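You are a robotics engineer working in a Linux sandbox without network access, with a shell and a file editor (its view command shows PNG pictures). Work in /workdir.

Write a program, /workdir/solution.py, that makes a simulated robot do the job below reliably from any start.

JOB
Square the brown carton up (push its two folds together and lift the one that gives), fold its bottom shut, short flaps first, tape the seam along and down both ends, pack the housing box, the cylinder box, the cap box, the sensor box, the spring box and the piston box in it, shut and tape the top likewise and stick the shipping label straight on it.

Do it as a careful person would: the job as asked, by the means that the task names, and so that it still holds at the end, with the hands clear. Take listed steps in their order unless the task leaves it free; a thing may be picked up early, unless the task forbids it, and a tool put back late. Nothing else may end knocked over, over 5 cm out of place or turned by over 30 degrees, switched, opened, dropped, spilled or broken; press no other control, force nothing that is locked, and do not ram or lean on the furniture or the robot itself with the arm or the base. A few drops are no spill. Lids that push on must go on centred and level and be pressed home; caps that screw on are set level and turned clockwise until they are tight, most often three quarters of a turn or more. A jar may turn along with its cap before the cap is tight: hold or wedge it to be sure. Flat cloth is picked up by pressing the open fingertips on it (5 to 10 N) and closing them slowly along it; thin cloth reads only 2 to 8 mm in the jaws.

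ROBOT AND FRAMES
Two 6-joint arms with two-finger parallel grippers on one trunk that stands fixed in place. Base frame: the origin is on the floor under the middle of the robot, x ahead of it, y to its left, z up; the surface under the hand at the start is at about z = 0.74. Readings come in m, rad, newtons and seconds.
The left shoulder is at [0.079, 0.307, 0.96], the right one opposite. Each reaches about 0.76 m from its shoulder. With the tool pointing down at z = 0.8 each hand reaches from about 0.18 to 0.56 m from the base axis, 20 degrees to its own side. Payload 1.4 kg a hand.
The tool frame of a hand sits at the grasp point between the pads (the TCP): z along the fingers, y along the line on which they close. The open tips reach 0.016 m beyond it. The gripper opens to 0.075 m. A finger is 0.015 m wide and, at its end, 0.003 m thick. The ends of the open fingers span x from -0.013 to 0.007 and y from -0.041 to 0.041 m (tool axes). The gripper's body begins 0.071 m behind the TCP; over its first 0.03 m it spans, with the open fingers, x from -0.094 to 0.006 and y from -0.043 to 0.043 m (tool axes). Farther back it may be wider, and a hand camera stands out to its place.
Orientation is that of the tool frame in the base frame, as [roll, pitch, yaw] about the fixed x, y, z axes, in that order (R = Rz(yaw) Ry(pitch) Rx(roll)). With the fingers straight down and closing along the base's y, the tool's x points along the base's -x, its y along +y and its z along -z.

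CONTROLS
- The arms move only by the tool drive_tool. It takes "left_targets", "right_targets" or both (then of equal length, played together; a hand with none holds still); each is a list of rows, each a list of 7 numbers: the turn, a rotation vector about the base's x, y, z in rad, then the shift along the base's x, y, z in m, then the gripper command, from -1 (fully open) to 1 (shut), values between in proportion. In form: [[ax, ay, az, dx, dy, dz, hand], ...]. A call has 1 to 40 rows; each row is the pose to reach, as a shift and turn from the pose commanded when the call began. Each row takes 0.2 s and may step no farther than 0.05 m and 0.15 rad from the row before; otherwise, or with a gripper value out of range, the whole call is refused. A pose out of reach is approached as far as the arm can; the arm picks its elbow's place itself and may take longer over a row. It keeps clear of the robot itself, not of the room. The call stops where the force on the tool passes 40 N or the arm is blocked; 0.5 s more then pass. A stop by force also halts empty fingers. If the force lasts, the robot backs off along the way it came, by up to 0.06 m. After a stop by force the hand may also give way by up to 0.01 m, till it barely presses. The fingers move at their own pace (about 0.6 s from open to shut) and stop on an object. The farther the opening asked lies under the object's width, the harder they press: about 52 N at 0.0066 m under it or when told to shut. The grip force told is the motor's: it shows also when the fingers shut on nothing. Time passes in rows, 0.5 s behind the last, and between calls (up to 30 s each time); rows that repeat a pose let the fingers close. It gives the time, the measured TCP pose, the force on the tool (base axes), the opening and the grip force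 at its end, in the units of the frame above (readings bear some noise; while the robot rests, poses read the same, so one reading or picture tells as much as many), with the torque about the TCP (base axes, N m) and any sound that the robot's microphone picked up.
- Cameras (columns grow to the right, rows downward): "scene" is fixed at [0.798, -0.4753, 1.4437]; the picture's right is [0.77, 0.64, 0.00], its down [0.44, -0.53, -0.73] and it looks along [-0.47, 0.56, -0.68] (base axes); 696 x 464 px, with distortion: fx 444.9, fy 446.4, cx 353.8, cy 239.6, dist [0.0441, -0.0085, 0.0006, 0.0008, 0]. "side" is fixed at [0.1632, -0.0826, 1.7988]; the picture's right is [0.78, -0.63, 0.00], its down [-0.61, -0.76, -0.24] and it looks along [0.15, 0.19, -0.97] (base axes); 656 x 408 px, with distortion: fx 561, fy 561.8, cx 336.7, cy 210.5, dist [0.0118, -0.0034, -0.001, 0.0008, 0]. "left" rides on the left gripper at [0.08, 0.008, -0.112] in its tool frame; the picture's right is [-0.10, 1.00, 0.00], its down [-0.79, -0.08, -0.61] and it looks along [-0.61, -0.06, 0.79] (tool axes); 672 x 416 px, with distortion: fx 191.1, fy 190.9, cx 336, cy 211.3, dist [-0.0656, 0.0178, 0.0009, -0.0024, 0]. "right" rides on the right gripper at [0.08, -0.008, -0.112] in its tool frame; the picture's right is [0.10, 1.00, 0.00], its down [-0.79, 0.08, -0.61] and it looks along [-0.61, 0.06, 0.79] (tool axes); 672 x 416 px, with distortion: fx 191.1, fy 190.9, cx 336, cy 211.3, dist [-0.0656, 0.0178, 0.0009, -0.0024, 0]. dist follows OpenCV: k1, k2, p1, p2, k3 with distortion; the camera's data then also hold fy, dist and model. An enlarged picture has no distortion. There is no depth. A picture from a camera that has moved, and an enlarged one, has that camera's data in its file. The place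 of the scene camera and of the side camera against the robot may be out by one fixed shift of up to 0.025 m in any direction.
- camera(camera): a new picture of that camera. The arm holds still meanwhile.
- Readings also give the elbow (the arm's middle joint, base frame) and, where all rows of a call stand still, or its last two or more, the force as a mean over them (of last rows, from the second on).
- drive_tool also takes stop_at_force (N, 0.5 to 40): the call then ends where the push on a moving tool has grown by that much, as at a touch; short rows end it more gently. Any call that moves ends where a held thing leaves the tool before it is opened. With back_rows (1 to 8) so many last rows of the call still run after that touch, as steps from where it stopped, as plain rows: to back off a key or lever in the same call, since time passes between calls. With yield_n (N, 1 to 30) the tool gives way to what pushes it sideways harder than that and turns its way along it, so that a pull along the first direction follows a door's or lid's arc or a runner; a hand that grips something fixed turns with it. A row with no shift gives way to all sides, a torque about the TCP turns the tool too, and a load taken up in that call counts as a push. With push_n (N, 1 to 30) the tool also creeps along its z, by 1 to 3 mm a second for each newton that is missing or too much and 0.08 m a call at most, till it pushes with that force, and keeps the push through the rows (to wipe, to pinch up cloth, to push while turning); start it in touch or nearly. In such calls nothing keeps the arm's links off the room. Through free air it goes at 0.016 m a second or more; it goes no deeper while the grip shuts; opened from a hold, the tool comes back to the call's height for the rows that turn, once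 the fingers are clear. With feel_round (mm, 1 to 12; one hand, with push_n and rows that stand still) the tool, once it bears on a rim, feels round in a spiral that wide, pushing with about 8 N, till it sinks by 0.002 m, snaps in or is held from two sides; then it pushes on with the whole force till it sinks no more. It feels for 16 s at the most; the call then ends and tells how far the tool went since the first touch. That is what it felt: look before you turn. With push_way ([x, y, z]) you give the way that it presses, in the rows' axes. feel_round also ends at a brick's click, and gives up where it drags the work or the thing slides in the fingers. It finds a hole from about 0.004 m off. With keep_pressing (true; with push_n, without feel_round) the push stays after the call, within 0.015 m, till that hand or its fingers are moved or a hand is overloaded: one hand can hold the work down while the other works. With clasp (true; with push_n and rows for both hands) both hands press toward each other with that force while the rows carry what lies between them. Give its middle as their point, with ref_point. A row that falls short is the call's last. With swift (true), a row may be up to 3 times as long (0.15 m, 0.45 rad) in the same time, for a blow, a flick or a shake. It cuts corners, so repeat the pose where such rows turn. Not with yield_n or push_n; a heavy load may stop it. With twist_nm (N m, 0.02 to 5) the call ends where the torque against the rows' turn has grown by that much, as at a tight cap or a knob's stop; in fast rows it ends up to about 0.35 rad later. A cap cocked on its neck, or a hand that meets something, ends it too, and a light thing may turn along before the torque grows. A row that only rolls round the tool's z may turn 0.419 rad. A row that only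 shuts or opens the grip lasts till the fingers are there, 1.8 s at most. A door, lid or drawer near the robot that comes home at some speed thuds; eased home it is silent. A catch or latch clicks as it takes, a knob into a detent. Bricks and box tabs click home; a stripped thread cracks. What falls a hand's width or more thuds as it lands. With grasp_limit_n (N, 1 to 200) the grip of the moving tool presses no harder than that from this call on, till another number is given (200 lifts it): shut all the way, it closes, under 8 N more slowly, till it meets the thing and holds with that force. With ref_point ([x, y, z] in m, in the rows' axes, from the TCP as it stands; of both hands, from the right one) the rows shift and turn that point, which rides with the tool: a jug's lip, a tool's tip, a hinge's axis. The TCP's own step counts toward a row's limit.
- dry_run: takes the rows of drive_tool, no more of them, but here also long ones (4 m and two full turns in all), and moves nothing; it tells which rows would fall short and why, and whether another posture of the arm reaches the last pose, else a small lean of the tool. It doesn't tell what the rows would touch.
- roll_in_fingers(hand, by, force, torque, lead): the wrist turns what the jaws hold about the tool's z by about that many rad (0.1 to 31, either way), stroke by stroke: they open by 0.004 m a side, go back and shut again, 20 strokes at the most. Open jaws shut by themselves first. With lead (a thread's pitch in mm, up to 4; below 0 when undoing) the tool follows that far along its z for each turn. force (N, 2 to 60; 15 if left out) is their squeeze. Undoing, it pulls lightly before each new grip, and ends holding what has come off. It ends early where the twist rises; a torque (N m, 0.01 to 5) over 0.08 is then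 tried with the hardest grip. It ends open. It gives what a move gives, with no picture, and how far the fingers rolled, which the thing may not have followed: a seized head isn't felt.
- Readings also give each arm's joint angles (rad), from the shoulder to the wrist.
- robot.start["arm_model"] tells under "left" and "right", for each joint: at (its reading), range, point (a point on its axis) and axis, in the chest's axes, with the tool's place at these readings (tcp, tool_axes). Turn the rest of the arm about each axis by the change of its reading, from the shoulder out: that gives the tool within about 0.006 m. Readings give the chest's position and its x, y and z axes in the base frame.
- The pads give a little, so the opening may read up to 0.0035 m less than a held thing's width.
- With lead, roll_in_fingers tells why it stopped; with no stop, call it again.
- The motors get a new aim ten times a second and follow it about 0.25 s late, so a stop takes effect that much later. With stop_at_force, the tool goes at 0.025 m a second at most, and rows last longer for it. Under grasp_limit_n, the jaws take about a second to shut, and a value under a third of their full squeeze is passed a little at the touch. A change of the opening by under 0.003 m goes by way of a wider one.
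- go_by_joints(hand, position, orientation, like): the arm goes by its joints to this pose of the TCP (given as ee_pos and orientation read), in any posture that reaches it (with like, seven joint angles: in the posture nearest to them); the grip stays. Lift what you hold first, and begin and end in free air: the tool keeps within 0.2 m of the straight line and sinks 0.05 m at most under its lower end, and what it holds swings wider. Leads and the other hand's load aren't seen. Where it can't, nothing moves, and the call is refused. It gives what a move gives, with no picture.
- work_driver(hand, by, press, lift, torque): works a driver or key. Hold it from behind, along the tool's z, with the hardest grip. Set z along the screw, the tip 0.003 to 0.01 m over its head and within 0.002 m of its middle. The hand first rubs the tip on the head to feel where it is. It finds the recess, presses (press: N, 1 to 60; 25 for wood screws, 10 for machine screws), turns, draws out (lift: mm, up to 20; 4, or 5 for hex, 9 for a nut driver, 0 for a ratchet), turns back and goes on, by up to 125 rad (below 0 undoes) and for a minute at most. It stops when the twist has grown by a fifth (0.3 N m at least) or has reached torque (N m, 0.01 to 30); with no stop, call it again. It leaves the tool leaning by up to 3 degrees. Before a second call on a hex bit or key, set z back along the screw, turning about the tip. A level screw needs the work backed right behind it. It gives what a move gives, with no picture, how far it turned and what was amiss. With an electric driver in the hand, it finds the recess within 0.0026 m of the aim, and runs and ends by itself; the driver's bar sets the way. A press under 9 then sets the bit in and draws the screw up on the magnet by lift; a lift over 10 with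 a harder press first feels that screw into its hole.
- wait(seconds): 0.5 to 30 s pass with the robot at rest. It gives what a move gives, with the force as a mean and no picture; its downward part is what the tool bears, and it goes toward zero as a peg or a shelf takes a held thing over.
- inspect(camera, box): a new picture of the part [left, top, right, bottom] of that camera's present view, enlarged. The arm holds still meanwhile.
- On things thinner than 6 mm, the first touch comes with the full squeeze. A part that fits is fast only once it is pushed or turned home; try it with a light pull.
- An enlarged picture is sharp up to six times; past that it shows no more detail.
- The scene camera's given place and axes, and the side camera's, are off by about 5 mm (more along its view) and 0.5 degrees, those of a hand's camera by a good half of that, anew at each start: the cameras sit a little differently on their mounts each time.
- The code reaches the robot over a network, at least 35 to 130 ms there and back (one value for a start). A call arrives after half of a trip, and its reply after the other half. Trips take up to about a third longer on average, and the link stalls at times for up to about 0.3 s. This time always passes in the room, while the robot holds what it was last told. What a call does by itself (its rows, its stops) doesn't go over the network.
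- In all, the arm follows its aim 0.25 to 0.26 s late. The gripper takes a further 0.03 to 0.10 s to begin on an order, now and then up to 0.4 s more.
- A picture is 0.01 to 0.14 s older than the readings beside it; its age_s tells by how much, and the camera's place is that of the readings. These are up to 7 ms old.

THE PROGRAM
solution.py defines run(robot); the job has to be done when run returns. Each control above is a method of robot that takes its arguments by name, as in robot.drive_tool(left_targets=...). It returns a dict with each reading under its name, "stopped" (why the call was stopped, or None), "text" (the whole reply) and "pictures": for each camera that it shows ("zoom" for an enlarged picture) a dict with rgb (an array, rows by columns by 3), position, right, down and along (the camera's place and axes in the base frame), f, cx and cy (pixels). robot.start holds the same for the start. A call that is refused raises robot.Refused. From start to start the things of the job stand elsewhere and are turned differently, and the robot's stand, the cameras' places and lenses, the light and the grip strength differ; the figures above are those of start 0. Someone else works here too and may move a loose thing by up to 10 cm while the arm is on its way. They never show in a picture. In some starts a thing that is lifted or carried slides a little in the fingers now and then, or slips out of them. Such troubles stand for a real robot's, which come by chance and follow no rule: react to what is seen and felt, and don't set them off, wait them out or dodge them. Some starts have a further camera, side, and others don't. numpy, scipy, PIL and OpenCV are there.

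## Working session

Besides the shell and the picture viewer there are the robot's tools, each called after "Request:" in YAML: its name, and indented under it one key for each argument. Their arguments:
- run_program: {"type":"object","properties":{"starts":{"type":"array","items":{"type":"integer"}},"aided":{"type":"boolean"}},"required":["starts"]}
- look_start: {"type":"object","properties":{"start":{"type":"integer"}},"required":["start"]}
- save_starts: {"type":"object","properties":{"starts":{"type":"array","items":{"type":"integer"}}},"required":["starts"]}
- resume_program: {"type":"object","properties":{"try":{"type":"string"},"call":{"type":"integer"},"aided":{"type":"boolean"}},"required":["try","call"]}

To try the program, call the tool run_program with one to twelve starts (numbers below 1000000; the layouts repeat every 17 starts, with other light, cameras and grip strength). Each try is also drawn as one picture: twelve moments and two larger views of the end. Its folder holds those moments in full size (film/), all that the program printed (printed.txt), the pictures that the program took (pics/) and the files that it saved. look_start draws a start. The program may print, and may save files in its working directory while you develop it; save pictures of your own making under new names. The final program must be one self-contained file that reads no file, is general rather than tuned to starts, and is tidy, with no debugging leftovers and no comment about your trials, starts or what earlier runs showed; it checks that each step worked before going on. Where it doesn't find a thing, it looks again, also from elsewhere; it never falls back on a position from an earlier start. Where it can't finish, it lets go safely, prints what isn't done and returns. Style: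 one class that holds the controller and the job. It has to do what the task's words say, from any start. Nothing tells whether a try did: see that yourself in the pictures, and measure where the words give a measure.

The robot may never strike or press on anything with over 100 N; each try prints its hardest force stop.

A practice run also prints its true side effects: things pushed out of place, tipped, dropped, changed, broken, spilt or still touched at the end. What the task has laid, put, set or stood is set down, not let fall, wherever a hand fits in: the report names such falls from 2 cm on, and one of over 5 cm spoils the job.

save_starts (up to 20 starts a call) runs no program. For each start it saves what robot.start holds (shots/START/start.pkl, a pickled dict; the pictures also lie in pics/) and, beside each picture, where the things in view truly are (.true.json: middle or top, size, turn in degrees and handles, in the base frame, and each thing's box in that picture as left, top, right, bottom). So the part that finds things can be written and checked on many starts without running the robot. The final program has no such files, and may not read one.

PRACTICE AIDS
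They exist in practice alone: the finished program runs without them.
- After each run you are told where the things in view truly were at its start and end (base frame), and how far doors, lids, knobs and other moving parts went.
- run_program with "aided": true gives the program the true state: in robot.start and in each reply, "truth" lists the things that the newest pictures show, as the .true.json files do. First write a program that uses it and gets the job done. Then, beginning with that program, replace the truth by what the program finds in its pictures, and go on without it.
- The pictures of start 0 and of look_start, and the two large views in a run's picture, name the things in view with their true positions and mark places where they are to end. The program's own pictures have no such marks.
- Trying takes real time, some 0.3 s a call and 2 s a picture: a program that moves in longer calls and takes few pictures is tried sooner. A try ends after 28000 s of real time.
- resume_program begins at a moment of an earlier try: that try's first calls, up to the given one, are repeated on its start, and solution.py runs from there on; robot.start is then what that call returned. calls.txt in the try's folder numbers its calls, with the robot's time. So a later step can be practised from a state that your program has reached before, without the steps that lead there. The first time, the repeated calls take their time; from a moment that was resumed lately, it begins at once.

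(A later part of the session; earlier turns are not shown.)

```bash
cd /workdir; cat src/e_moves.py
```

```text
# ---------------------------------------------------------------- recipes
# In the frame of the carton's site x runs along the carton to the right and y away from the robot.

def leaning(along, away, x):
    """A tool that points down, then by one angle along x and by another away from the robot."""
    return turn(X, away) @ frame(sin(along) * X - cos(along) * Z, x=x)


def watching(height, yaw, hands):
    """Each hand turns its camera to the end of the carton on its own side."""
    def steps(*choice):
        aims = {}
        for hand, (around, above, distance, roll) in zip(hands, np.reshape(choice, (-1, 4))):
            back = SIDE[hand] * cos(above) * heading(around) + sin(above) * Z
            rot = frame(-back, x=Z) @ turn(Z, -SIDE[hand] * roll) @ turn(Y, 10)
            aims[hand] = touching(height * Z + distance * back, rot, WIDE, at=EYE)
        return [Step(**aims)]

    return Recipe(steps, [choice for hand in hands for choice in (
        (-120, np.clip(-90 - 20 * SIDE[hand] - yaw, -55, 55), 120), (25, 42, 55), (0.3, 0.38, 0.48), (-20, 70, 120))])


def carrying(take, give, shift, friction=0.0):
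    """Takes hold as one recipe says, goes to another site and lets go as another says, backwards."""
    def steps(*choice):
        first, last = take.steps(*choice), give.steps(*choice)
        way = first[-1:]
        for share in np.linspace(0, 1, 4 + int(abs(shift[2]) / 15))[1:]:
            aims = {hand: blend(aim, getattr(last[-1], hand), share) for hand, aim in aims_of(first[-1]).items()}
            for hand, aim in aims_of(*at_site(share * shift, [Step(**aims)])).items():
                aims[hand] = aim._replace(force=aim.force + friction * unit(aim.pos - getattr(way[-1], hand).pos))
            way.append(Step(**aims, pace=0.01, hold=2 * int(share)))
        return first + way[1:] + at_site(shift, [later._replace(**aims_of(step), grips=None)
                                                 for step, later in zip(last[::-1], last[-1:] + last[::-1])])

    return Recipe(steps, take.choices)


def pressing():
    """Both hands press on the flat carton, so that it slides along with them."""
    def steps(*choice):
        def both(height, force, **how):
            return Step(*(touching(vec(x, y, TABLE + height), leaning(along, away, heading(yaw)), 0, -force * Z)
                          for x, y, along, away, yaw in (choice[:5], choice[5:])), **how)

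        return [both(0.1, 0), both(0.025, 0), both(0.008, 4, pace=0.005, hold=1)]

    return Recipe(steps, [(-0.08, -0.05, 0.02), (-0.04, 0, 0.04), (-15, 15, 35), (-10, 10, 40), (-150, -90, -30),
                          (0.13, 0.19, 0.23), (-0.04, 0, 0.04), (-35, -15, 15), (-10, 10, 40), (-150, -90, -30)])


def squaring():
    """The shut fingertips push the folds together, level with the creases; the right one lifts its fold over."""
    def steps(aside, spare, *leans):
        def tip(side, x, z, force):
            return touching(vec(x, aside, TABLE + z), leaning(-32 * side, leans[side > 0], -Y - 0.22 * side * X), 0,
                            force, CORNER)

        def left(back=0.0, up=0.0, force=ZERO):
            return tip(-1, -END - back, 0.0025 + up, force)

        def right(angle, radius=0.15, push=0):
            return tip(1, 0.111 + radius * cos(angle), 0.007 + radius * sin(angle), -push * X)

        beside = right(0, 0.152 + spare)
        return [Step(left(spare, 0.1), shifted(beside, 0.1 * Z)), Step(left(spare, 0.02), shifted(beside, 0.02 * Z)),
                Step(left(spare, -0.003, -5 * Z), shifted(beside, -0.008 * Z, force=-5 * Z), 0.004, 1),
                Step(left(spare, 0.002), beside, 0.004), Step(left(0.002), right(0, 0.155), 0.004, exact=True),
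                Step(left(-0.005), right(0, 0.146), 0.004),
                *(Step(left(0, 0, push * X - min(push, 5) * Z), right(angle, 0.15 - angle / 25000, push), 0.008)
                  for angle, push in ((0, 16), (12, 16), (25, 13), (45, 6), (60, 4), (80, 3), (105, 2))),
                Step(left(0.01, 0.05), right(108, 0.145)), Step(left(0.12, 0.2)),
                *(Step(None, right(angle, radius), 0.008, hold) for angle, radius, hold in
                  ((125, 0.143, 0), (148, 0.143, 8), (138, 0.153, 0), (120, 0.158, 0), (100, 0.164, 0),
                   (75, 0.172, 0), (65, 0.21, 0)))]

    return Recipe(steps, [(-0.025, -0.005, 0.02), (0.005, 0.011, 0.012), (2, 7, 35), (2, 7, 35)])


def rolling(depth, height, near, above, middle=0.0):
    """Clasps the ends off centre and lifts, so that the carton tips a quarter turn away from the robot.

    `depth` and `height` are the carton's half sizes; the clasp is `near` and `above` from its middle.
    """
    def steps(along_left, along_right, lean_left, lean_right):
        def both(point, spare, **how):
            aims = []
            for side, along, lean in ((-1, along_left, lean_left), (1, along_right, lean_right)):
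                rot = leaning(-side * along, lean, -Y - 0.42 * side * X)
                aims.append(touching(point + side * (END + 0.002 + spare) * X, rot, 0,
                                     ZERO if spare else -7 * side * X, CORNER))
            return at_site((0, middle, 0), [Step(*aims, **how)])[0]

        start, end = vec(0, -near, TABLE + height + above), vec(0, above, TABLE + depth + near)
        apex = vec(0, above, TABLE + np.hypot(depth + near, height + above) + 0.012)
        return [both(start + 0.11 * Z, 0.04), both(start, 0.025), both(start, 0.003, pace=0.01, exact=True),
                both(start, 0, pace=0.005, hold=1), both(apex, 0, pace=0.005, hold=4), both(end, 0, pace=0.005, hold=3),
                both(end, 0.025, pace=0.01), both(end + 0.06 * Z, 0.05)]

    return Recipe(steps, [(28, 36, 45), (28, 36, 45), (0, 25, 55), (0, 25, 55)])


OFF_MIDDLE = (RIM - FACE) / 2
ROLL_DOWN = rolling(FLANK, RIM - OFF_MIDDLE, 0.055, 0.05)
ROLL_OVER = rolling(RIM - OFF_MIDDLE, FLANK, 0.009, 0.006, middle=-OFF_MIDDLE)


def pinching(corner):
    """Both hands pinch the upright short flaps of the tube."""
    def steps(*leans):
        def both(height, opening, **how):
            return Step(*(Aim(vec(side * (END - CARD / 2), 0, TABLE + RIM + SHORT_HINGE + FLAP + height),
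                              turn(Z, corner - 90) @ leaning(0, lean, -Y), opening)
                          for side, lean in zip((-1, 1), leans)), **how)

        return [both(0.035, 0.04), both(-0.013, 0.04, pace=0.015), both(-0.013, 0, hold=4, grips=CARD),
                both(-0.009, 0)]

    return Recipe(steps, [(0, 15, 45), (0, 15, 45)])


TUCKING_SITE = vec(0.39, 0, -75)


def tucking(centre, deepest):
    """The open fingertips bend both short flaps inward, far past level, because they spring back."""
    def on_flap(side, lean, angle, force, up):
        inward, radius = -side * X, np.interp(angle, (30, 110, 150), (0.062, 0.04, 0.05))
        normal = sin(angle) * Z - cos(angle) * inward
        point = (vec(side * (END - CARD / 2), 0, centre + SHORT_HINGE + up)
                 + radius * (sin(angle) * inward + cos(angle) * Z) + CARD / 2 * normal)
        rot = leaning(-side * np.interp(angle, (110, 150, 175), (35, 22, 4)), lean, -inward)
        return touching(point, rot, 0.05, -force * normal, CORNER)

    def steps(*leans):
        def both(angle, force=0, up=0.0, **how):
            return Step(*(on_flap(side, lean, angle, force, up) for side, lean in zip((-1, 1), leans)), **how)

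        angles = np.linspace(10, deepest, 9)
        return [both(-25, up=0.04), both(-20), *(both(angle, 4, pace=0.008) for angle in angles),
                both(deepest, 4, hold=7), *(both(angle, pace=0.015) for angle in angles[-2:2:-2]), both(40, up=0.05)]

    return Recipe(steps, [(-5, 3, 9), (-5, 3, 9)])


def on_far_flap(centre, x, along, angle=0, opening=0, up=0.0, force=ZERO, torque=ZERO):
    """The left hand at the rim of the far long flap, which is folded by this angle."""
    hinge, rot = vec(x, FLANK - CARD / 2, centre + LONG_HINGE), leaning(along, angle, -X)
    pos = hinge + turn(X, angle) @ ((0.06 + up) * Z)
    return Aim(pos, rot, opening, force, rot.T @ (hinge - pos), torque)


def towing(centre, bent=0):
    """The left hand pinches the far flap, which stands bent by this angle."""
    def steps(x, along):
        pinch = partial(on_far_flap, centre, x, along, bent)
        return [Step(pinch(0.04, 0.05)), Step(pinch(0.04), pace=0.015), Step(pinch(), hold=4, grips=CARD)]

    return Recipe(steps, [(-0.08, -0.02, 0.04), (-20, 10, 50)])


TUBE_WEIGHT = 1.5
HOIST_CHOICES = [(-0.04, -0.01, 0.01), (-20, 15, 50), (18, 28, 40)]


def hoisting(corner=88):
    """A finger lifts the upper near flap of the lying tube till it lines up with the hand, which then pinches it."""
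    def steps(x, along, first):
        def at(tilt, opening=0, above=0.0, back=0.0, by=ZERO):
            rim = vec(WIDTH * cos(corner), 0.015 - back - 2 * RIM, 1.5 * CARD + WIDTH * sin(corner) + above)
            return Aim(vec(x, RIM, TABLE) + turn(X, -tilt) @ rim + by, leaning(along, 90 - max(tilt, first), -X),
                       opening, TUBE_WEIGHT * by.any() * Z)

        astride = at(0, 0.05, 0.002, -0.002)
        return [Step(shifted(astride, turn(X, -first) @ (-0.06 * Y))), Step(astride, pace=0.012, exact=True),
                Step(at(first / 2, 0.034, 0.01), pace=0.008), Step(at(first, 0.014, 0.004), pace=0.008),
                Step(at(first), hold=4, grips=CARD), Step(at(first + 6, by=0.01 * Z), pace=0.008),
                Step(at(62, by=vec(0, -0.125, 0.022)), pace=0.008, grips=CARD)]

    return Recipe(steps, HOIST_CHOICES)


def dangling():
    """The left hand holds the upright tube by its far flap, just clear of the table."""
    def steps(x, along, _):
        *way, pinch = towing(TABLE + RIM).steps(x, along)
        return [*way, pinch, Step(shifted(pinch.left, 0.022 * Z, force=TUBE_WEIGHT * Z), pace=0.005, hold=2)]

    return Recipe(steps, HOIST_CHOICES)


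HOLD_CHOICES = [(-0.085, -0.07, -0.055), (25, 38, 55)]


def holding_down(centre, x, along, force, angle=90, tilt=0, opening=0.05):
    """The left hand's open fingertips on the far flap, and on both long flaps once they are shut."""
    normal = sin(angle) * Z + cos(angle) * Y
    point = (vec(x + 0.008, FLANK - CARD / 2, centre + LONG_HINGE + 0.003 * (1 - tilt / 62))
             + np.interp(angle, (65, 90), (0.055, 0.05)) * (cos(angle) * Z - sin(angle) * Y) + CARD * normal)
    aim = touching(point, leaning(along, tilt, -X), opening, -force * normal, CORNER + opening / 2 * Y)
    return aim._replace(at=CORNER) if force > 12 else aim


NEAR_CHOICES = [(-0.02, -0.005, 0.04), (-45, -25, 0), (20, 30, 50), (-130, -90, -30)]


def on_near_flap(centre, x, along, away, yaw, angle, force=0, up=0.0):
    """The right hand's shut fingertips on the outside of the near long flap."""
    normal = sin(angle) * Z - cos(angle) * Y
    point = (vec(x, CARD / 2 - FLANK, centre + LONG_HINGE + up) + 0.007 * normal
             + np.interp(angle, (40, 90), (0.062, 0.052)) * (sin(angle) * Y + cos(angle) * Z))
    return touching(point, leaning(along, away, heading(yaw)), 0, -force * normal)


def folding_near(near, backing):
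    """Steps in which the right hand folds the near flap; `backing` gives the left hand's aim against a level push."""
    return [Step(backing(force * cos(angle)), near(angle, force), 0.01, short=0.015 * (angle == 90))
            for angle, force in ((0, 2), (20, 9), (45, 8.5), (70, 9), (90, 10))]


def shutting_bottom(bent=0):
    """The left hand folds the far flap part of the way and backs the tube, while the right one folds the near flap."""
    def steps(x, along, right_x, *right):
        def far(angle, backing=0.0):
            return on_far_flap(TABLE + RIM, x, along, angle, force=vec(0, -0.8 * backing, -6),
                               torque=vec(0.3 + angle / 400, 0, 0.8 * backing * (x - right_x)))

        near, down = partial(on_near_flap, TABLE + RIM, right_x, *right), partial(holding_down, TABLE + RIM, x, along)
        above, *pinch = towing(TABLE + RIM, bent).steps(x, along)
        return [above._replace(right=near(-25, 0, 0.03)), *pinch, Step(far(15), near(-20)), Step(far(26)),
                *folding_near(near, partial(far, 26)), Step(far(45), near(90, 12), 0.01), Step(far(62), pace=0.01),
                *(Step(down(10, *how), pace=0.01)
                  for how in ((62, 55, 0.015), (64, 40, 0.03), (68, 20, 0.045), (75,), (90,))),
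                Step(down(18), pace=0.01, hold=2, short=0.003), Step(right=near(90), pace=0.01),
                Step(right=near(0, 0, 0.04))]

    return Recipe(steps, HOLD_CHOICES + NEAR_CHOICES)


def pressing_shut(centre, along, near):
    """Steps that fold the near flap while the left hand presses on the far one, and leave that hand on both."""
    down = partial(holding_down, centre, -0.072, along)
    back = down(19, 90, -14, 0.012)
    return [Step(back, pace=0.01, hold=1),
            *folding_near(near, lambda push: back._replace(force=back.force - 0.4 * push * Y)),
            Step(down(10, 90, -14), near(90, 12), 0.008), Step(down(18), pace=0.01, hold=2, short=0.003),
            Step(right=near(90), pace=0.01), Step(right=near(0, 0, 0.04))]


def shutting_top(bent=0):
    """Shuts the far flap and then the near one over the packed carton's short flaps, which spring up.

    The sloping edge of the right hand's fingers lies level on the rims of both till the left hand has bent the far
    flap over them, and then presses that flap down by its rim.
    """
    def steps(along, hold_along, low_away, high_away, rim_x, rim_yaw, *right):
        def far(angle):
            return pinch(angle, force=-3 * Z, torque=(0.3 + angle / 400) * X)

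        def edge(share, x, y, yaw, height, force=0):
            rot = turn(Z, yaw) @ leaning(-37, np.interp(height, (0.06, 0.1), (low_away, high_away)), -X)
            return touching(vec(x, y, TABLE + FACE + SHORT_HINGE + height), rot, 0, -force * Z,
                            TIP - 0.008 * X - share * vec(0.086, 0, 0.061))

        def on_rim(angle, force=0, up=0.0):
            return edge(0.75, rim_x, FLAP * (1 - sin(angle)), rim_yaw, 0.006 + FLAP * cos(angle) + up, force)

        near, pinch = partial(on_near_flap, TABLE + FACE, *right), partial(on_far_flap, TABLE + FACE, -0.096, along)
        bridge = partial(edge, 0.5, -0.002, 0.05 * sin(low_away) - 0.027, 0)
        down, *finish = pressing_shut(TABLE + FACE, hold_along, near)
        return [Step(pinch(bent, 0.04, 0.045), bridge(0.1)), Step(pinch(bent, 0.04), bridge(0.04), 0.015),
                Step(right=bridge(-0.007, 7), pace=0.006, hold=1, short=0.016), Step(pinch(bent), hold=4, grips=CARD),
                Step(far(15)), Step(far(40), hold=1, grips=CARD), Step(right=bridge(0.1), pace=0.012),
                Step(far(50), on_rim(50, up=0.04)), Step(right=on_rim(50), pace=0.01),
                Step(pinch(50), on_rim(50, 7), 0.006), Step(pinch(50, 0.024), hold=2),
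                Step(pinch(50, 0.024, 0.04), pace=0.01), Step(shifted(down.left, 0.09 * Z)),
                *(Step(right=on_rim(angle, 10), pace=0.008) for angle in (60, 75, 90)), Step(shifted(down.left, ZERO)),
                down, Step(right=on_rim(90, up=0.1), pace=0.015), Step(right=near(-25, 0, 0.045)),
                Step(right=near(-20)), *finish]

    return Recipe(steps, [(64, 70, 76), (15, 28, 45), (-5, 3, 13), (0, 10, 28), (0.035, 0.065, 0.09), (-60, -40, -20)]
                  + NEAR_CHOICES)


def shutting_again(centre, bent):
    """Presses down long flaps that have sprung back, the far one to this angle."""
    def steps(along, *right):
        far = partial(holding_down, centre, -0.072, along, tilt=-14, opening=0.012)
        near = partial(on_near_flap, centre, *right)
        return [Step(shifted(far(0, 15), 0.02 * Z), near(-25, 0, 0.03)), Step(far(0, bent - 15), near(-20), 0.015),
                *(Step(far(force, angle), near(0, 2), 0.008) for force, angle in np.linspace((3, bent), (12, 90), 4)),
                *pressing_shut(centre, along, near)]

    return Recipe(steps, [(15, 30, 55)] + NEAR_CHOICES)


# A grasp is the pose of the tool in the frame of what it holds.
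GUN_GRASP = vec(-0.045, -0.0175, -0.003), leaning(30, 0, X)
GUN_LOAD = Load("gun", np.array([
    *((x, -0.0175, 0, 0.016) for x in (-0.135, -0.11, -0.085)), (0.12, -0.038, 0, 0.028),
    *((*vec(0.035, 0.0095, 0) + 0.028 * heading(angle), 0.028) for angle in range(0, 360, 60))]), 4.3, 0.01 * X)


def holding(load, grasp, point, rot, at=ZERO, force=ZERO):
    """The aim that gives a held thing this turn and brings its point `at` to the given point."""
    pos, back = -grasp[1].T @ grasp[0], grasp[1].T
    return touching(point, rot @ grasp[1], 0, force, pos + back @ at,
                    load=load._replace(balls=placed(load.balls, pos, back), centre=pos + back @ load.centre))


def taking(hand, held, width, opening):
    """Steps that take up a thing of this width; `held` is the aim that holds it where it lies."""
    empty = held._replace(load=NO_LOAD._replace(squeeze=held.load.squeeze), opening=opening)
    return [Step(**{hand: aim}, **how) for aim, how in (
        (shifted(empty, 0.07 * Z), {}), (empty, {"pace": 0.012, "hold": 1}),
        (empty._replace(opening=0), {"hold": 6, "grips": width}), (shifted(held, 0.006 * Z), {"pace": 0.005}),
        (shifted(held, 0.07 * Z), {"pace": 0.015, "grips": width}))]


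def taking_gun(grasp=GUN_GRASP):
    held = holding(GUN_LOAD, grasp, (TABLE + GUN_HEIGHT) * Z, np.eye(3))
    return Recipe(partial(taking, "right", held, 0.022), [(0.044, 0.058, 0.06)])


TAPING_SITE = vec(0.45, -0.05, -37)


def taping(centre, grasp=GUN_GRASP):
    """Rolls tape up the right end, along the seam and down the left end, and cuts it off.

    The left hand holds the flaps till the tape does, and then backs the carton from beside the seam.
    """
    def steps(hold_x, hold_along, skew, back_x, back_y, back_along, back_away, back_yaw):
        def roll(x, z, tilt, along=0, up=0, **how):
            rot = turn(Z, skew * np.interp(tilt, (62, 88), (1, 0))) @ turn(Y, tilt) @ turn(X, 90)
            aim = holding(GUN_LOAD, grasp, vec(x, -0.002, centre + FACE + z), rot, ROLLER, vec(along, 0, up))
            return Step(right=aim, **{"pace": 0.006, **how})

        def back(y, along=0):
            return touching(vec(back_x, y, centre + FACE + 0.002), leaning(back_along, back_away, heading(back_yaw)),
                            0, vec(along, 0, -15))

        hold, out, radius = holding_down(centre, hold_x, hold_along, 18), END + ROLLER_RADIUS, ROLLER_RADIUS
        beside, behind = back(0.058), back(back_y)
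        return [roll(out + 0.03, 0.03, 80, left=shifted(hold, 0.04 * Z)), Step(hold, pace=0.01),
                roll(out + 0.018, -0.052, 88, pace=0.02, exact=True),
                roll(out, -0.052, 88, -7, hold=2, left=hold._replace(force=hold.force + 2.5 * X)),
                roll(out, -0.017, 88, -6.5, 0.5, exact=True),
                roll(out, -0.008, 88, -1.2, 0.5, left=hold), roll(out - 0.003, 0.017, 88, -1, 0.5),
                roll(END - 0.007, radius + 0.01, 88, -0.5, hold=1), roll(END - 0.012, radius, 88, -0.5, -7),
                roll(0.035, radius, 78, -0.5, -10, exact=True),
                Step(shifted(hold, ZERO), pace=0.01), Step(shifted(hold, vec(-0.02, 0.02, 0.04), opening=0)),
                Step(shifted(beside, 0.03 * Z)), Step(beside, pace=0.01),
                roll(-0.04, radius, 60, -0.5, -10), roll(0.025 - END, radius, 47, -0.5, -10),
                *(Step(aim, pace=0.015) for aim in (shifted(beside, 0.015 * Z), shifted(behind, 0.015 * Z), behind)),
                roll(0.004 - END, radius, 44, 0, -3.5), roll(-out - 0.003, 0.004, 43, 0, -0.5),
                roll(-out - 0.005, -0.015, 42), roll(-out, -0.012, 41, 3, -0.5, exact=True),
                roll(-out, -0.012, 40, 8, -0.5, left=back(back_y, -3), exact=True),
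                roll(-out, -0.055, 40, 8, -0.5), roll(-out, -0.054, 62, 4, -1),
                roll(-out - 0.025, -0.05, 62, left=behind), roll(-out - 0.025, 0.05, 62, pace=0.015),
                Step(shifted(behind, 0.04 * Z), pace=0.015)]

    return Recipe(steps, HOLD_CHOICES + [(-6, 0, 6), (-0.05, -0.01, 0.03), (0, 0.008, 0.022), (-10, 15, 45),
                                         (-56, -44, -20), (120, 180, 240)])


# Where each box goes in the carton: its middle, what it stands on, the grasp's place along it and the tool's lean.
Slot = namedtuple("Slot", "x y above grasp along")
SLOTS = {"housing": Slot(0.055, 0.03, 0, -0.037, 8), "cylinder": Slot(0.055, -0.03, 0, -0.037, 8),
         "cap": Slot(-0.036, -0.03, 0, 0.035, 0), "sensor": Slot(-0.032, 0.03, 0, 0.031, 0),
         "spring": Slot(0.004, -0.03, 0.036, 0.005, 4), "piston": Slot(0.004, 0.03, 0.03, 0.005, 4)}
CARTON_FLOOR = TABLE + 0.008
PACKING_SITE = vec(0.41, 0.0, -40)


def box_load(name):
    length, width, height = BOXES[name][1]
    return Load(name, np.array([(x * (length / 2 - 0.012), y * (width / 2 - 0.012), 0.014, 0.014)
                                for x in (-1, 0, 1) for y in (-1, 1)]), 0.8, height / 2 * Z, BOX_SQUEEZE)


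def box_grasp(name, lean=0, pitch=0):
    slot = SLOTS[name]
    return touching(vec(slot.grasp, 0, BOXES[name][1][2] - 0.014), leaning(slot.along + pitch, lean, -X))[:2]


def taking_box(name):
    """Takes up a box, in the frame of its place."""
    def steps(*leans):
        held, width = holding(box_load(name), box_grasp(name, *leans), BOARD_TOP * Z, np.eye(3)), BOXES[name][1][1]
        return taking("left", held, width, width + 0.02)

    return Recipe(steps, [(-25, 0, 25), (-10, 0, 10)])


def laying(stance):
    """Leans a box that stands on its end or edge over till it tips, and lets go."""
    wide, thick, tall = FALLEN[stance][1]
    balls = [(x * (wide / 2 - 0.012), 0, z, 0.014) for x in (-1, 0, 1) for z in (0.016, tall - 0.014)]
    load = Load("", np.array(balls), 0, ZERO, BOX_SQUEEZE)

    def steps(along, away):
        def at(angle):
            grasp = touching((tall - 0.018) * Z, leaning(along, away, -X))[:2]
            return holding(load, grasp, vec(0, -thick / 2, BOARD_TOP), turn(X, angle), -thick / 2 * Y)

        free = at(56)._replace(opening=thick + 0.012, load=NO_LOAD)
        return [*taking("left", at(0), thick, thick + 0.024)[:3], *(Step(at(angle), pace=0.008) for angle in (28, 56)),
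                Step(free, hold=3), Step(shifted(free, -0.04 * free.rot[:, 2]), pace=0.005),
                Step(shifted(free, 0.06 * Z - 0.04 * free.rot[:, 2]))]

    return Recipe(steps, [(-30, 0, 30), (-45, -22, 0)])


def stowing(name, slid=ZERO):
    """Lowers a box between the upright flaps and sets it down in its slot; the fingers may have `slid` on it."""
    slot, width = SLOTS[name], BOXES[name][1][1]
    grasp, opening = (box_grasp(name)[0] + slid, box_grasp(name)[1]), width + 0.006

    def steps(tilt):
        def at(x, y, z, along=0, force=0):
            rot, point = turn(X, 8 * y / 0.03) @ turn(Y, -along), vec(x, y, z)
            return holding(box_load(name), grasp, point, rot, slot.grasp * X, -force * Z)

        x, foot, back = slot.x + slot.grasp, CARTON_FLOOR + slot.above + 0.003, 0.014 * (slot.x < 0)
        way = [at(x, 0, TABLE + FACE + RIM + 0.018 + (0.044 + slot.grasp) * sin(tilt), tilt),
               at(x, 0.3 * slot.y, CARTON_FLOOR + 0.09, 0.3 * tilt), at(x - back, slot.y, CARTON_FLOOR + 0.05),
               at(x - back, slot.y, foot + 0.022), at(x, slot.y, foot + 0.018)]
        down = at(x, slot.y, foot, force=1.5)
        return [*(Step(aim, pace=0.012) for aim in way), Step(down, pace=0.006, hold=1, grips=width, short=0.018),
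                Step(shifted(down, 0.001 * Z, opening=opening, load=NO_LOAD), hold=3),
                *(Step(aim._replace(opening=opening, load=NO_LOAD), pace=0.015) for aim in way[::-1])]

    return Recipe(steps, [(0, 15, 35)])


LABEL_LOAD = Load("label", np.array([(x, 0, z, 0.02) for x in (-0.025, 0.025) for z in (0.05, 0.1)]), 0, ZERO)
LABEL_SPOT = vec(0, -0.036, 0)
CARTON_TOP = TABLE + 2 * FACE


def on_label(middle, back=0.0, up=0.0, opening=0, load=NO_LOAD):
    """The right hand at the free end of a label that lies with its middle at this point."""
    return touching(middle + vec(-0.043 - back, 0, up), turn(Y, 35) @ frame(X, x=-Y), opening, load=load)


def taking_label():
    """Pinches the end that sticks out of the feeder and peels the label off."""
    at = partial(on_label, (TABLE + FEEDER_HEIGHT) * Z)
    return [Step(right=at(0.05, 0.06, 0.035)), Step(right=at(0.025, 0.01, 0.035), pace=0.015),
            Step(right=at(0, -0.001, 0.035), pace=0.005, exact=True), Step(right=at(0, 0.002), hold=4),
            Step(right=at(0.01, 0.02), pace=0.005), Step(right=at(0.04, 0.11, load=LABEL_LOAD), pace=0.01)]


def labelling():
    """Lays the label on the near long flap, its hanging end first, and draws the fingers out from under it."""
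    at = partial(on_label, LABEL_SPOT + CARTON_TOP * Z)
    return [Step(right=at(-0.03, 0.11, load=LABEL_LOAD)), Step(right=at(-0.03, 0.085), pace=0.01, exact=True),
            *(Step(right=at(0.1 * cos(angle) - 0.1, 0.1 * sin(angle)), pace=0.005) for angle in (45, 30, 18, 6)),
            Step(right=at(0, 0.008, 0.012), hold=3), Step(right=at(0.028, 0.007, 0.012), pace=0.003),
            Step(right=at(0.04, 0.06, 0.012))]


def dabbing():
    """The fingertips press the label down spot by spot, in the frame of its place."""
    def steps(along):
        def at(x, opening, up, force=0):
            return touching(vec(x, 0, CARTON_TOP + up), leaning(along, 0, -X), opening, -force * Z)

        return [Step(right=at(-0.045, 0.054, 0.06)), *(
            step for opening, way in ((0.054, 1), (0.018, -1)) for x in np.linspace(-0.046, 0.046, 6)[::way]
            for step in (Step(right=at(x, opening, 0.008)), Step(right=at(x, opening, 0, 8), pace=0.008, hold=2),
                         Step(right=at(x, opening, 0.008), pace=0.012, hold=1))), Step(right=at(-0.045, 0.018, 0.06))]

    return Recipe(steps, [(-25, 0, 25)])
```

```bash
cd /workdir; cat tools/piv.py; echo ------; cat tools/rol.py; echo ------; cat tools/views.py; echo -----; cat tools/lg.sh; echo ----; cat dev.py
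```

```text
"""true grasp of the gun per call: pivot angle and slide; roller true; force in carton frame"""
import sys; sys.path.insert(0,'/workdir/tools')
from views import *
from maps import load
run=sys.argv[1]; lo,hi=map(int,sys.argv[2:4]); d=load(run,'survey'); T={}
f=open('/workdir/runs/'+run+'/rec.pkl','rb')
while True:
    n,c,a,r=pickle.load(f)
    N={t['name']:t for t in r.get('truth') or []}; T.update(N); g=N.get('red tape gun')
    if n>hi: break
    if n<lo or not g or c!='drive_tool' or g['centre'][2]<.8: continue
    d.readings=r; p,R=d.true_pose('right'); G=R@GUN_GRASP[1].T; h=G.T@(np.array(g['handles'][0])-g['centre']); piv=np.degrees(np.arctan2(-h[1],-h[0]))-10; pz=np.degrees(np.arctan2(h[2],-h[0]))
    q,t=true_roller(T); psi=wrap(T['brown carton']['yaw']+50,180)-50
    print(f"#{n} yaw{piv:.1f} pitch{pz:.1f} c{f3((G.T@(g['centre']+d.gauge-p)+GUN_GRASP[0])*1e3,0)} roller{f3(q*1e3,0)}t{t:.0f} F{f3(turn(Z,-psi)@r['right_force'],0)} g{r['right_grip_force']:.0f}",f3(np.array(r['right_joint angles'])[4:],2),''.join(re.findall('heard: (.*)',r['text'])).replace('rip','r').replace(', ',''))
------
import sys; sys.path.insert(0,'/workdir/tools')
from views import *
for run in sys.argv[1:]:
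    T={}; o=''; first=True
    for n,c,a,r in records('/workdir/runs/'+run):
        N={t['name']:t for t in r.get('truth') or []}; T.update(N); g=N.get('red tape gun')
        if g and first and g['tilt']<3: first=False; print(f3(turn(Z,-g['yaw'])@(np.array(g['handles'][0])-g['centre'])*1e3,1))
        if g and c=='drive_tool' and g['tilt']>70:
            p,t=true_roller(T); h=' '.join(re.findall('heard: (.*)',r['text']))
            o+=f' #{n}{f3(p*1e3,0)}t{t:.0f}'+h.replace('rip','r').replace('snap','S').replace(', ','')
    print(run,o[:900])
------
"""rebuild the views of a run: V(run,tag,calls) with the state kept under tag"""
import sys; sys.path.insert(0,'/workdir')
import os; os.makedirs('/tmp/mock',exist_ok=True); os.chdir('/tmp/mock')
from dev import *
def V(run,tag,calls):
    run='/workdir/runs/'+run; d=Dev(None,f'{run}/state_{tag}.pkl'); o=[]
    for n,c,a,r in records(run):
        if 'left_ee_pos' in r and n<=max(calls): d.readings=r
        if n in calls and c in('camera','inspect'): o.append(d.develop(a['camera'],r['pictures']['zoom' if c=='inspect' else a['camera']])); d.note(c,a,r)
    return d,o
def show(views,parts,p,r,size=400,cols=4):
    I=[crop(v,parts,p,r,size) for v in views]; I+=[0*I[0]]*(-len(I)%min(cols,len(I)))
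    cv2.imwrite('/workdir/v/a.png',np.vstack([np.hstack(I[i:i+cols]) for i in range(0,len(I),cols)]))
def raw(run):
    f=open('/workdir/runs/'+run+'/rec.pkl','rb')
    while True:
        try: yield pickle.load(f)
        except EOFError: return
def am(a,b):
    D=np.linalg.norm(a[:,None,:3]-b[:,:3],axis=2)-a[:,3:]-b[:,3]; i=np.unravel_index(D.argmin(),D.shape); return f'{D.min()*1e3:.0f}({i[0]},{i[1]})'
-----
# lg.sh RUN from to [width]
awk -v a=$2 -v b=$3 '/^#/{n=substr($1,2)+0} /^===/{n=$4+0} n>=a&&n<=b' /workdir/runs/$1/log.txt | grep -v "look_ro\|^===\|fit.W" | sed 's/; the commanded pose is now the measured one//;s/out of reach, approached as far as the arm can: row [0-9]* //' | uniq | cut -c1-${4:-170}
----
"""dev wrapper: builds job from src/, logs calls, compares with truth, saves state for resume"""
import sys,os,glob,pickle,json,time,traceback,copy
os.environ.setdefault('OMP_NUM_THREADS','1'); os.environ.setdefault('OPENBLAS_NUM_THREADS','1')
SRC=''.join(open(_f).read() for _f in sorted(glob.glob(os.environ.get('SRCDIR','/workdir/src')+'/*.py'))); open('job.py','w').write(SRC); exec(compile(SRC,os.path.abspath('job.py'),'exec'))
def f3(v,n=3): return ('['+' '.join(f'{x:.{n}f}' for x in v)+']').replace('-0 ','0 ').replace('-0]','0]')
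Load.__new__.__defaults__=(None,200)
def qn(r): return getattr(r.steps,'__qualname__','gun')
def restore(s,res):
    s.lost_at=ZERO; s.unsure=set(); s.done={'survey'}; s.outcomes=(); s.gun_home=None; s.__dict__.update(pickle.load(open(res,'rb')))
    s.aims={h:a if a.load.centre is not None else a._replace(load=NO_LOAD) for h,a in s.aims.items()}
class Dev(Packer):
    def __init__(s,robot,res=None):
        s.fh=open('log.txt','w'); s.rec=open('rec.pkl','wb'); s.n=0; s.truth={}; s.seen={}; s.t0=time.time(); s.npic=0
        if res:
            restore(s,res); s.robot=robot
        else:
            super().__init__(robot); s.note('start',{},robot.start)
    def log(s,*a): print(*a,file=s.fh,flush=True)
    def keep(s,tag):
        pickle.dump({k:v for k,v in s.__dict__.items() if k not in('robot','fh','rec','t0','npic','V','chunk','after','roller','stop','maxfail','nfail')},open(f'state_{tag}.pkl','wb'))
        s.log(f'=== {tag} call {s.n} t={s.readings["time_s"]:.0f} real={time.time()-s.t0:.0f} cpu={time.process_time():.0f}')
    def note(s,control,a,r):
        pickle.dump((s.n,control,a,{**r,'pictures':{k:{**p,'rgb':cv2.imencode('.png',p['rgb'])[1]} for k,p in (r.get('pictures') or {}).items() if control in('start','camera','inspect')}}),s.rec); s.rec.flush()
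        o=[]
        if control not in('camera','inspect'): s.fresh=set()
        for t in r.get('truth') or []:
            k=t['name']; s.truth[k]=t; s.fresh.add(k)
            if 'now' in t:
                a=''.join(w[0] if w!='back' else 'k' for w in k.split()[2:]); b=t['now']
                if a not in('kw','rw') and abs(s.seen.get(a,0)-b)>1.5: o.append(f'{a}={b:.0f}'); s.seen[a]=b
            elif 'centre' in t and 'hose' not in k:
                a=k.split()[-1] if 'box' not in k else k.split()[0]; b=np.r_[np.array(t['centre'])*1e3,t['yaw'],t['tilt']]
                if k in s.seen and np.abs(s.seen[k]-b).max()>2.5: o.append(a+f3(b,0)); s.seen[k]=b
                s.seen.setdefault(k,b)
        if any(x.startswith('carton') for x in o): o=[x for x in o if not x.startswith(tuple(BOXES))]
        return ' '.join(o)
    def call(s,control,**a):
        r=super().call(control,**a); s.n+=1; s.extra=s.note(control,a,r)
        ex=[l[:160] for l in r['text'].split('\n') if l and not l.startswith(('stops so far','left_','right_','chest','time_s','left joints allow','right joints allow','taken','hardest press','head pan'))]
        if ex and control=='drive_tool': s.extra+=' !! '+' | '.join(ex)
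        if control!='drive_tool' and s.extra: s.log(f'#{s.n}',s.extra)
        return r
    chunk=40
    def drive(s,steps):
        n=len(next(iter(steps.values()))); k=40 if any(f.name=='travel' for f in traceback.extract_stack()) else s.chunk if s.n<getattr(s,'chunk_till',1e9) else 40
        for i in range(0,n,k): s.drive1({h:P[i:i+k] for h,P in steps.items()})
    after=None
    def drive1(s,steps):
        try: super().drive(steps)
        finally:
            fr=[f for f in traceback.extract_stack() if f.filename.endswith('job.py') and f.name not in('move','travel','drive','settle')] or traceback.extract_stack()[-3:-2]
            o=f'#{s.n} {fr[-1].name[:7]}'
            for h,P in steps.items():
                p,R=s.true_pose(h); a=P[-1]; F=np.array(s.readings[h+'_force']); e=(p+R@a.at-a.pos-a.rot@a.at)*1e3
                o+=f' {h[0].upper()}'+(f'e{f3(e,0)}' if abs(e).max()>3 else '')+(f'F{f3(F,0)}' if abs(F).max()>4 else '')
                if s.readings[h+'_grip_force']>3 and s.opening(h)>.0002: o+=f" op{s.opening(h)*1e3:.1f}"
            if s.after==s.roller: s.roller(' '.join(re.findall('heard: (.*)',s.extra)))
            elif not(fr[-1].name in('survey','park','approach') and not s.extra):
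                s.log(o,s.extra)
                if s.after: s.after()
    def fit_carton(s,views,carton,widely):
        c,sh=super().fit_carton(views,carton,widely); o=f'   fit{len(views)}{"W"*widely} {sh:.2f} {f3(c.site*[1e3,1e3,1],0)} c{c.corner:.0f} {f3(c.upper,0)}'
        t=s.true_carton()
        if t: o+=' err'+f3(np.r_[(c.centre()-t[0]-s.gauge)*1e3,wrap(c.site[2]-t[1],180)],0)
        if sh>.45: s.log(o)
        s.npic+=1; cv2.imwrite(f'fit{s.n}_{s.npic}.jpg',np.hstack([crop(v,c.parts(),c.centre(),.24,360) for v in views])); return c,sh
    def true_carton(s):
        W={k:s.truth['brown carton'+k] for k in('',' back wall',' left wall',' right wall') if 'brown carton'+k in s.fresh}
        for a,b in(('',' back wall'),(' left wall',' right wall')):
            if a in W and b in W: p,q=np.array(W[a]['centre']),np.array(W[b]['centre']); return (p+q)/2,(azimuth(q-p) if a else W[a]['yaw'])
    def plan(s,recipes,site,*a,**k):
        t=time.time(); p=super().plan(recipes,site,*a,**k)
        if (p.margin<.006 or k.get('roaming')) and 'spy' not in qn(recipes[0]): s.log(f'   plan {" ".join(qn(r)[:7] for r in recipes)} m{p.margin*1e3:.0f}',f3(p.site*[1e3,1e3,1],0) if k.get('roaming') else '',f'{time.time()-t:.0f}s')
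        return p
    def stages(s,*names):
        for n in names:
            try: getattr(s,n.split('-')[0])(*n.split('-')[1:]) if isinstance(n,str) else n()
            except Exception as e:
                s.log('FAIL',n,repr(e) if isinstance(e,RuntimeError) else repr(e)+' '.join(f'{f.name}:{f.lineno}' for f in traceback.extract_tb(e.__traceback__))); s.keep('fail'); s.carton and s.watch(s.carton.centre(),.25); return False
            if n=='survey': s.compare()
            s.keep(n if isinstance(n,str) else n.__name__)
        return True
    gauge=np.zeros(3); nstage=0; stop=None
    def attempt(s,action):
        n='-'.join([action.func.__name__,*action.args]) if isinstance(action,partial) else action.__name__
        if n==s.stop: raise SystemExit
        def act():
            try: action()
            except Exception as e:
                s.log('FAIL',n,repr(e)[:200],' '.join(f'{f.name}:{f.lineno}' for f in traceback.extract_tb(e.__traceback__)[1:5 if isinstance(e,RuntimeError) else 20])); s.nfail=getattr(s,'nfail',0)+1; s.keep(f'fail{s.n}')
                if s.nfail>s.maxfail: s.carton and s.watch(s.carton.centre(),.25); raise SystemExit
                raise
        ok=super().attempt(act)
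        if ok and n=='survey': s.compare()
        if ok: s.keep(n+(str(s.n) if n=='recover' or os.path.exists(f'state_{n}.pkl') else ''))
        return ok
    maxfail=3
    def work(s):
        if type(s).__name__=='Dev': sys.stdout=open(os.devnull,'w')
        try: super().work(); s.log('END',[w for w,_ in s.undone()][:1])
        except SystemExit: s.log('STOPPED')
        if s.carton and type(s).__name__=='Dev': cv2.imwrite('end.png',np.hstack([crop(v,None,s.carton.centre(),.17,320) for v in s.watch(s.carton.centre(),.2)]))
    def tape_profile(s,views):
        p=super().tape_profile(views); s.log('   tape',f3(p[[0,1,2,3,8,13,18,23,24,25,26]]*100,0),f'min{np.nanmin(p)*100:.0f}'); cv2.imwrite(f'tape{s.n}.png',unroll(s,views)); return p
    def true_grasp(s,hand,views,parts,grasp):
        g=super().true_grasp(hand,views,parts,grasp); s.log('   grasp',f3((g[0]-grasp[0])*1e3,0),f3(np.degrees(to_rotvec(g[1]@grasp[1].T)),0)); return g
    def fingertip(s,h):
        p=super().fingertip(h)
        if traceback.extract_stack()[-2].name=='square_up': s.log(f'   touch {h} {(p[2]-TABLE)*1e3:.1f}')
        return p
    def gun_grasp(s): s.grasp=super().gun_grasp(); return s.grasp
    def roller(s,x=''):
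        a=s.aims['right']; p,R=s.true_pose('right'); g=getattr(s,'grasp',GUN_GRASP); G=R@g[1].T; C=turn(Z,-s.carton.site[2]); top=s.carton.centre()+FACE*Z
        o=f"#{s.n} {x} tilt{np.degrees(np.arctan2(-G[2,0],(C@G)[0,0])):.0f} ax{f3(np.degrees(C@G[:,2])[::2],0)} aim{f3(C@(a.pos+a.rot@a.at-top)*1e3,0)} is{f3(C@(p+R@a.at-top)*1e3,0)}"
        if 'red tape gun' in s.fresh: o+=' true-est'+f3(C@(s.truth['red tape gun']['centre']+s.gauge-p+G@g[0])*1e3,0)
        s.log(o)
    def compare(s):
        t=s.truth.get('brown carton back wall')
        if t: s.gauge=np.r_[(s.places['carton']+.075*heading(s.places['carton'][2])-t['centre'])[:2],0]
        o=''
        for n,p in s.places.items():
            t=s.truth.get({'carton':'brown carton','gun':'red tape gun','label':'shipping label','board':'order board'}.get(n,n+' box'))
            if t:
                c=np.array(t['centre'])+(.075*heading(t['yaw']) if n=='carton' else 0)
                o+=f' {n[:3]}'+f3(np.r_[(p[:2]-c[:2])*1e3,wrap(p[2]-t['yaw']-(90 if n=='label' else 0),360 if n in('gun','label') else 180)],0)
        s.log('err',o)
def paint(v,parts,dim=True):
    im=np.ascontiguousarray((v['rgb']*((.7+.3*v['free'][...,None]) if dim else 1))[...,::-1].astype(np.uint8))
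    if parts:
        o=outline(v,parts)
        for p,i in zip(o.pixel,o.inner): cv2.circle(im,tuple(np.round(p).astype(int).tolist()),1,(255,0,255) if i else (0,0,255),-1)
    return im
def records(run):
    f=open(run+'/rec.pkl','rb')
    while True:
        try: n,c,a,r=pickle.load(f)
        except EOFError: return
        for p in r['pictures'].values(): p['rgb']=cv2.imdecode(p['rgb'],1)
        yield n,c,a,r
class Replay:
    Refused=ValueError
    def __init__(s,run): s.it=records(run); s.start=next(s.it)[3]
    def __getattr__(s,k):
        def f(**a):
            n,c,_,r=next(s.it); assert c==k,(n,c,k); return r
        return f
def crop(v,parts,p,r,size=260):
    c=project(v,p)[0]; k=size/2/(r*v['focal'][0]/max(.05,(p-v['pose'][0])@v['pose'][1][:,2]))
    im=cv2.warpAffine(np.ascontiguousarray((v['rgb']*(.8+.2*v['free'][...,None]))[...,::-1]),np.array([[k,0,size/2-k*c[0]],[0,k,size/2-k*c[1]]]),(size,size),flags=cv2.INTER_CUBIC).clip(0,255).astype(np.uint8)
    if parts:
        o=outline(v,parts)
        for q,i in zip((o.pixel-c)*k+size/2,o.inner): cv2.circle(im,tuple(np.round(q).astype(int).tolist()),1,(255,255,0) if i else (255,0,255),-1)
    return im
def roll(d,x,z,tilt,along=0,up=0,y=-.003,**how):
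    a=holding(GUN_LOAD,d.grasp,vec(x,y,d.carton.centre()[2]+FACE+z),turn(Y,tilt)@turn(X,90),ROLLER,vec(along,0,up))
    d.move(*at_site(d.carton.site,[Step(right=a,**{'pace':.006,**how})]))
def shot(d,p,r,cams=('scene','side'),size=300):
    p=d.carton.centre()+turn(Z,d.carton.site[2])@vec(*p)
    vs=[v for v in d.watch(p,r) if v['camera'] in cams]+[d.look(h) for h in HANDS if h in cams]
    d.V=getattr(d,'V',[])+[np.vstack([(255*(crop(v,None,p,r,size)/255)**.75).astype(np.uint8) for v in vs])]; cv2.imwrite('/workdir/v/a.png',np.hstack(d.V))
def unroll(d,views,c=None):
    """the seam's band, unrolled: left wall, top, right wall; best view of each"""
    c=c or d.carton; o=[]; R=turn(Z,c.site[2]); top=c.centre()+FACE*Z
    vv=np.arange(.06,-.06,-.001)[:,None,None]*Y
    for n,P in((-X,-END*X+np.arange(-.09,0,.001)[:,None]*Z),(Z,np.arange(-END,END,.001)[:,None]*X),(X,END*X-np.arange(0,.09,.001)[:,None]*Z)):
        Q=top+(P+vv)@R.T; m=Q.mean((0,1))
        v=max(views,key=lambda v:sample(v['free'],project(v,Q)).mean()**3*min(v['focal'][0],900)*((v['pose'][0]-m)@R@n)/np.linalg.norm(v['pose'][0]-m)**2)
        im=sample(v['rgb'],project(v,Q)); im=(im*150/np.median(im[...,0])).clip(0,255); im[:4,::10]=255; o+=[im,0*im[:,:2]]
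    return np.hstack(o)[...,::-1].astype(np.uint8)
def tips(d):
    def f(x=''):
        C=turn(Z,-d.carton.site[2]); o=f'#{d.n}'; O=vec(*d.carton.site[:2],TABLE)
        for h in HANDS:
            a=d.aims[h]; p,R=d.true_pose(h); o+=f' {h[0].upper()}{f3(C@(p+R@a.at-O)*1e3,0)}z{(a.pos+a.rot@a.at-O)[2]*1e3:.0f} F{f3((C@d.readings[h+"_force"])[::2],0)}'
        t=d.truth['brown carton']; w=[d.truth['brown carton '+k+' wall']['now'] for k in('left','right') if 'brown carton '+k+' wall' in d.fresh]
        d.log(o,f"c{f3(C@(t['centre']+d.gauge-O)*1e3,0)} y{wrap(t['yaw']-d.carton.site[2]):.0f} t{t['tilt']:.0f} w{f3(w[:1],1)}")
    d.roller=d.after=f
def walls(d):
    def f(x=''):
        T=d.truth; o=f'#{d.n}'
        c={k:np.array(T['brown carton'+k]['centre'])+d.gauge for k in('',' back wall',' left wall',' right wall')}
        up=unit(c[' back wall']-c['']); u=unit(c[' right wall']-c[' left wall']); ax=unit(cross(up,u)); n=cross(ax,up)
        for h in HANDS:
            a=d.aims[h]; p,R=d.true_pose(h); q=p+R@a.at-c[f' {h} wall']
            o+=f' {h[0].upper()}{f3(np.array([q@n,q@ax,q@up])*1e3,0)} F{f3(turn(Z,-d.carton.site[2])@d.readings[h+"_force"],0)}'
        d.log(o,f"z{(c[''][2]+c[' back wall'][2])/2*1e3:.0f} t{np.degrees(np.arcsin(-ax[2])):.0f} c{np.degrees(np.arccos(up@u)):.0f}",sum('brown carton'+k in d.fresh for k in c))
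    d.roller=d.after=f
def _span(s):
    v=Packer.span(s); C=turn(Z,-s.carton.site[2]); O=vec(*s.carton.site[:2],TABLE)
    s.log(f'   span{v*1e3:.0f}',*[f3(C@(p+R@CORNER-O)*1e3,1) for p,R in map(s.true_pose,HANDS)]); return v
Dev.span=_span
def true_roller(T):
    """roller centre relative to the true top centre of the carton, and the gun's true tilt"""
    g=T['red tape gun']; c=np.array(g['centre']); h=np.array(g['handles'][0])-c
    f,b=(np.array(T['brown carton'+k]['centre']) for k in('',' back wall')); psi=wrap(T['brown carton']['yaw']+50,180)-50; C=turn(Z,-psi); h=C@h
    tilt=np.degrees(np.arctan2(h[2],-h[0]))+HANDLE_OFF
    return C@(c-(f+b)/2)-FACE*Z+turn(Y,tilt)@turn(X,90)@ROLLER,tilt
HANDLE_OFF=10.5
```

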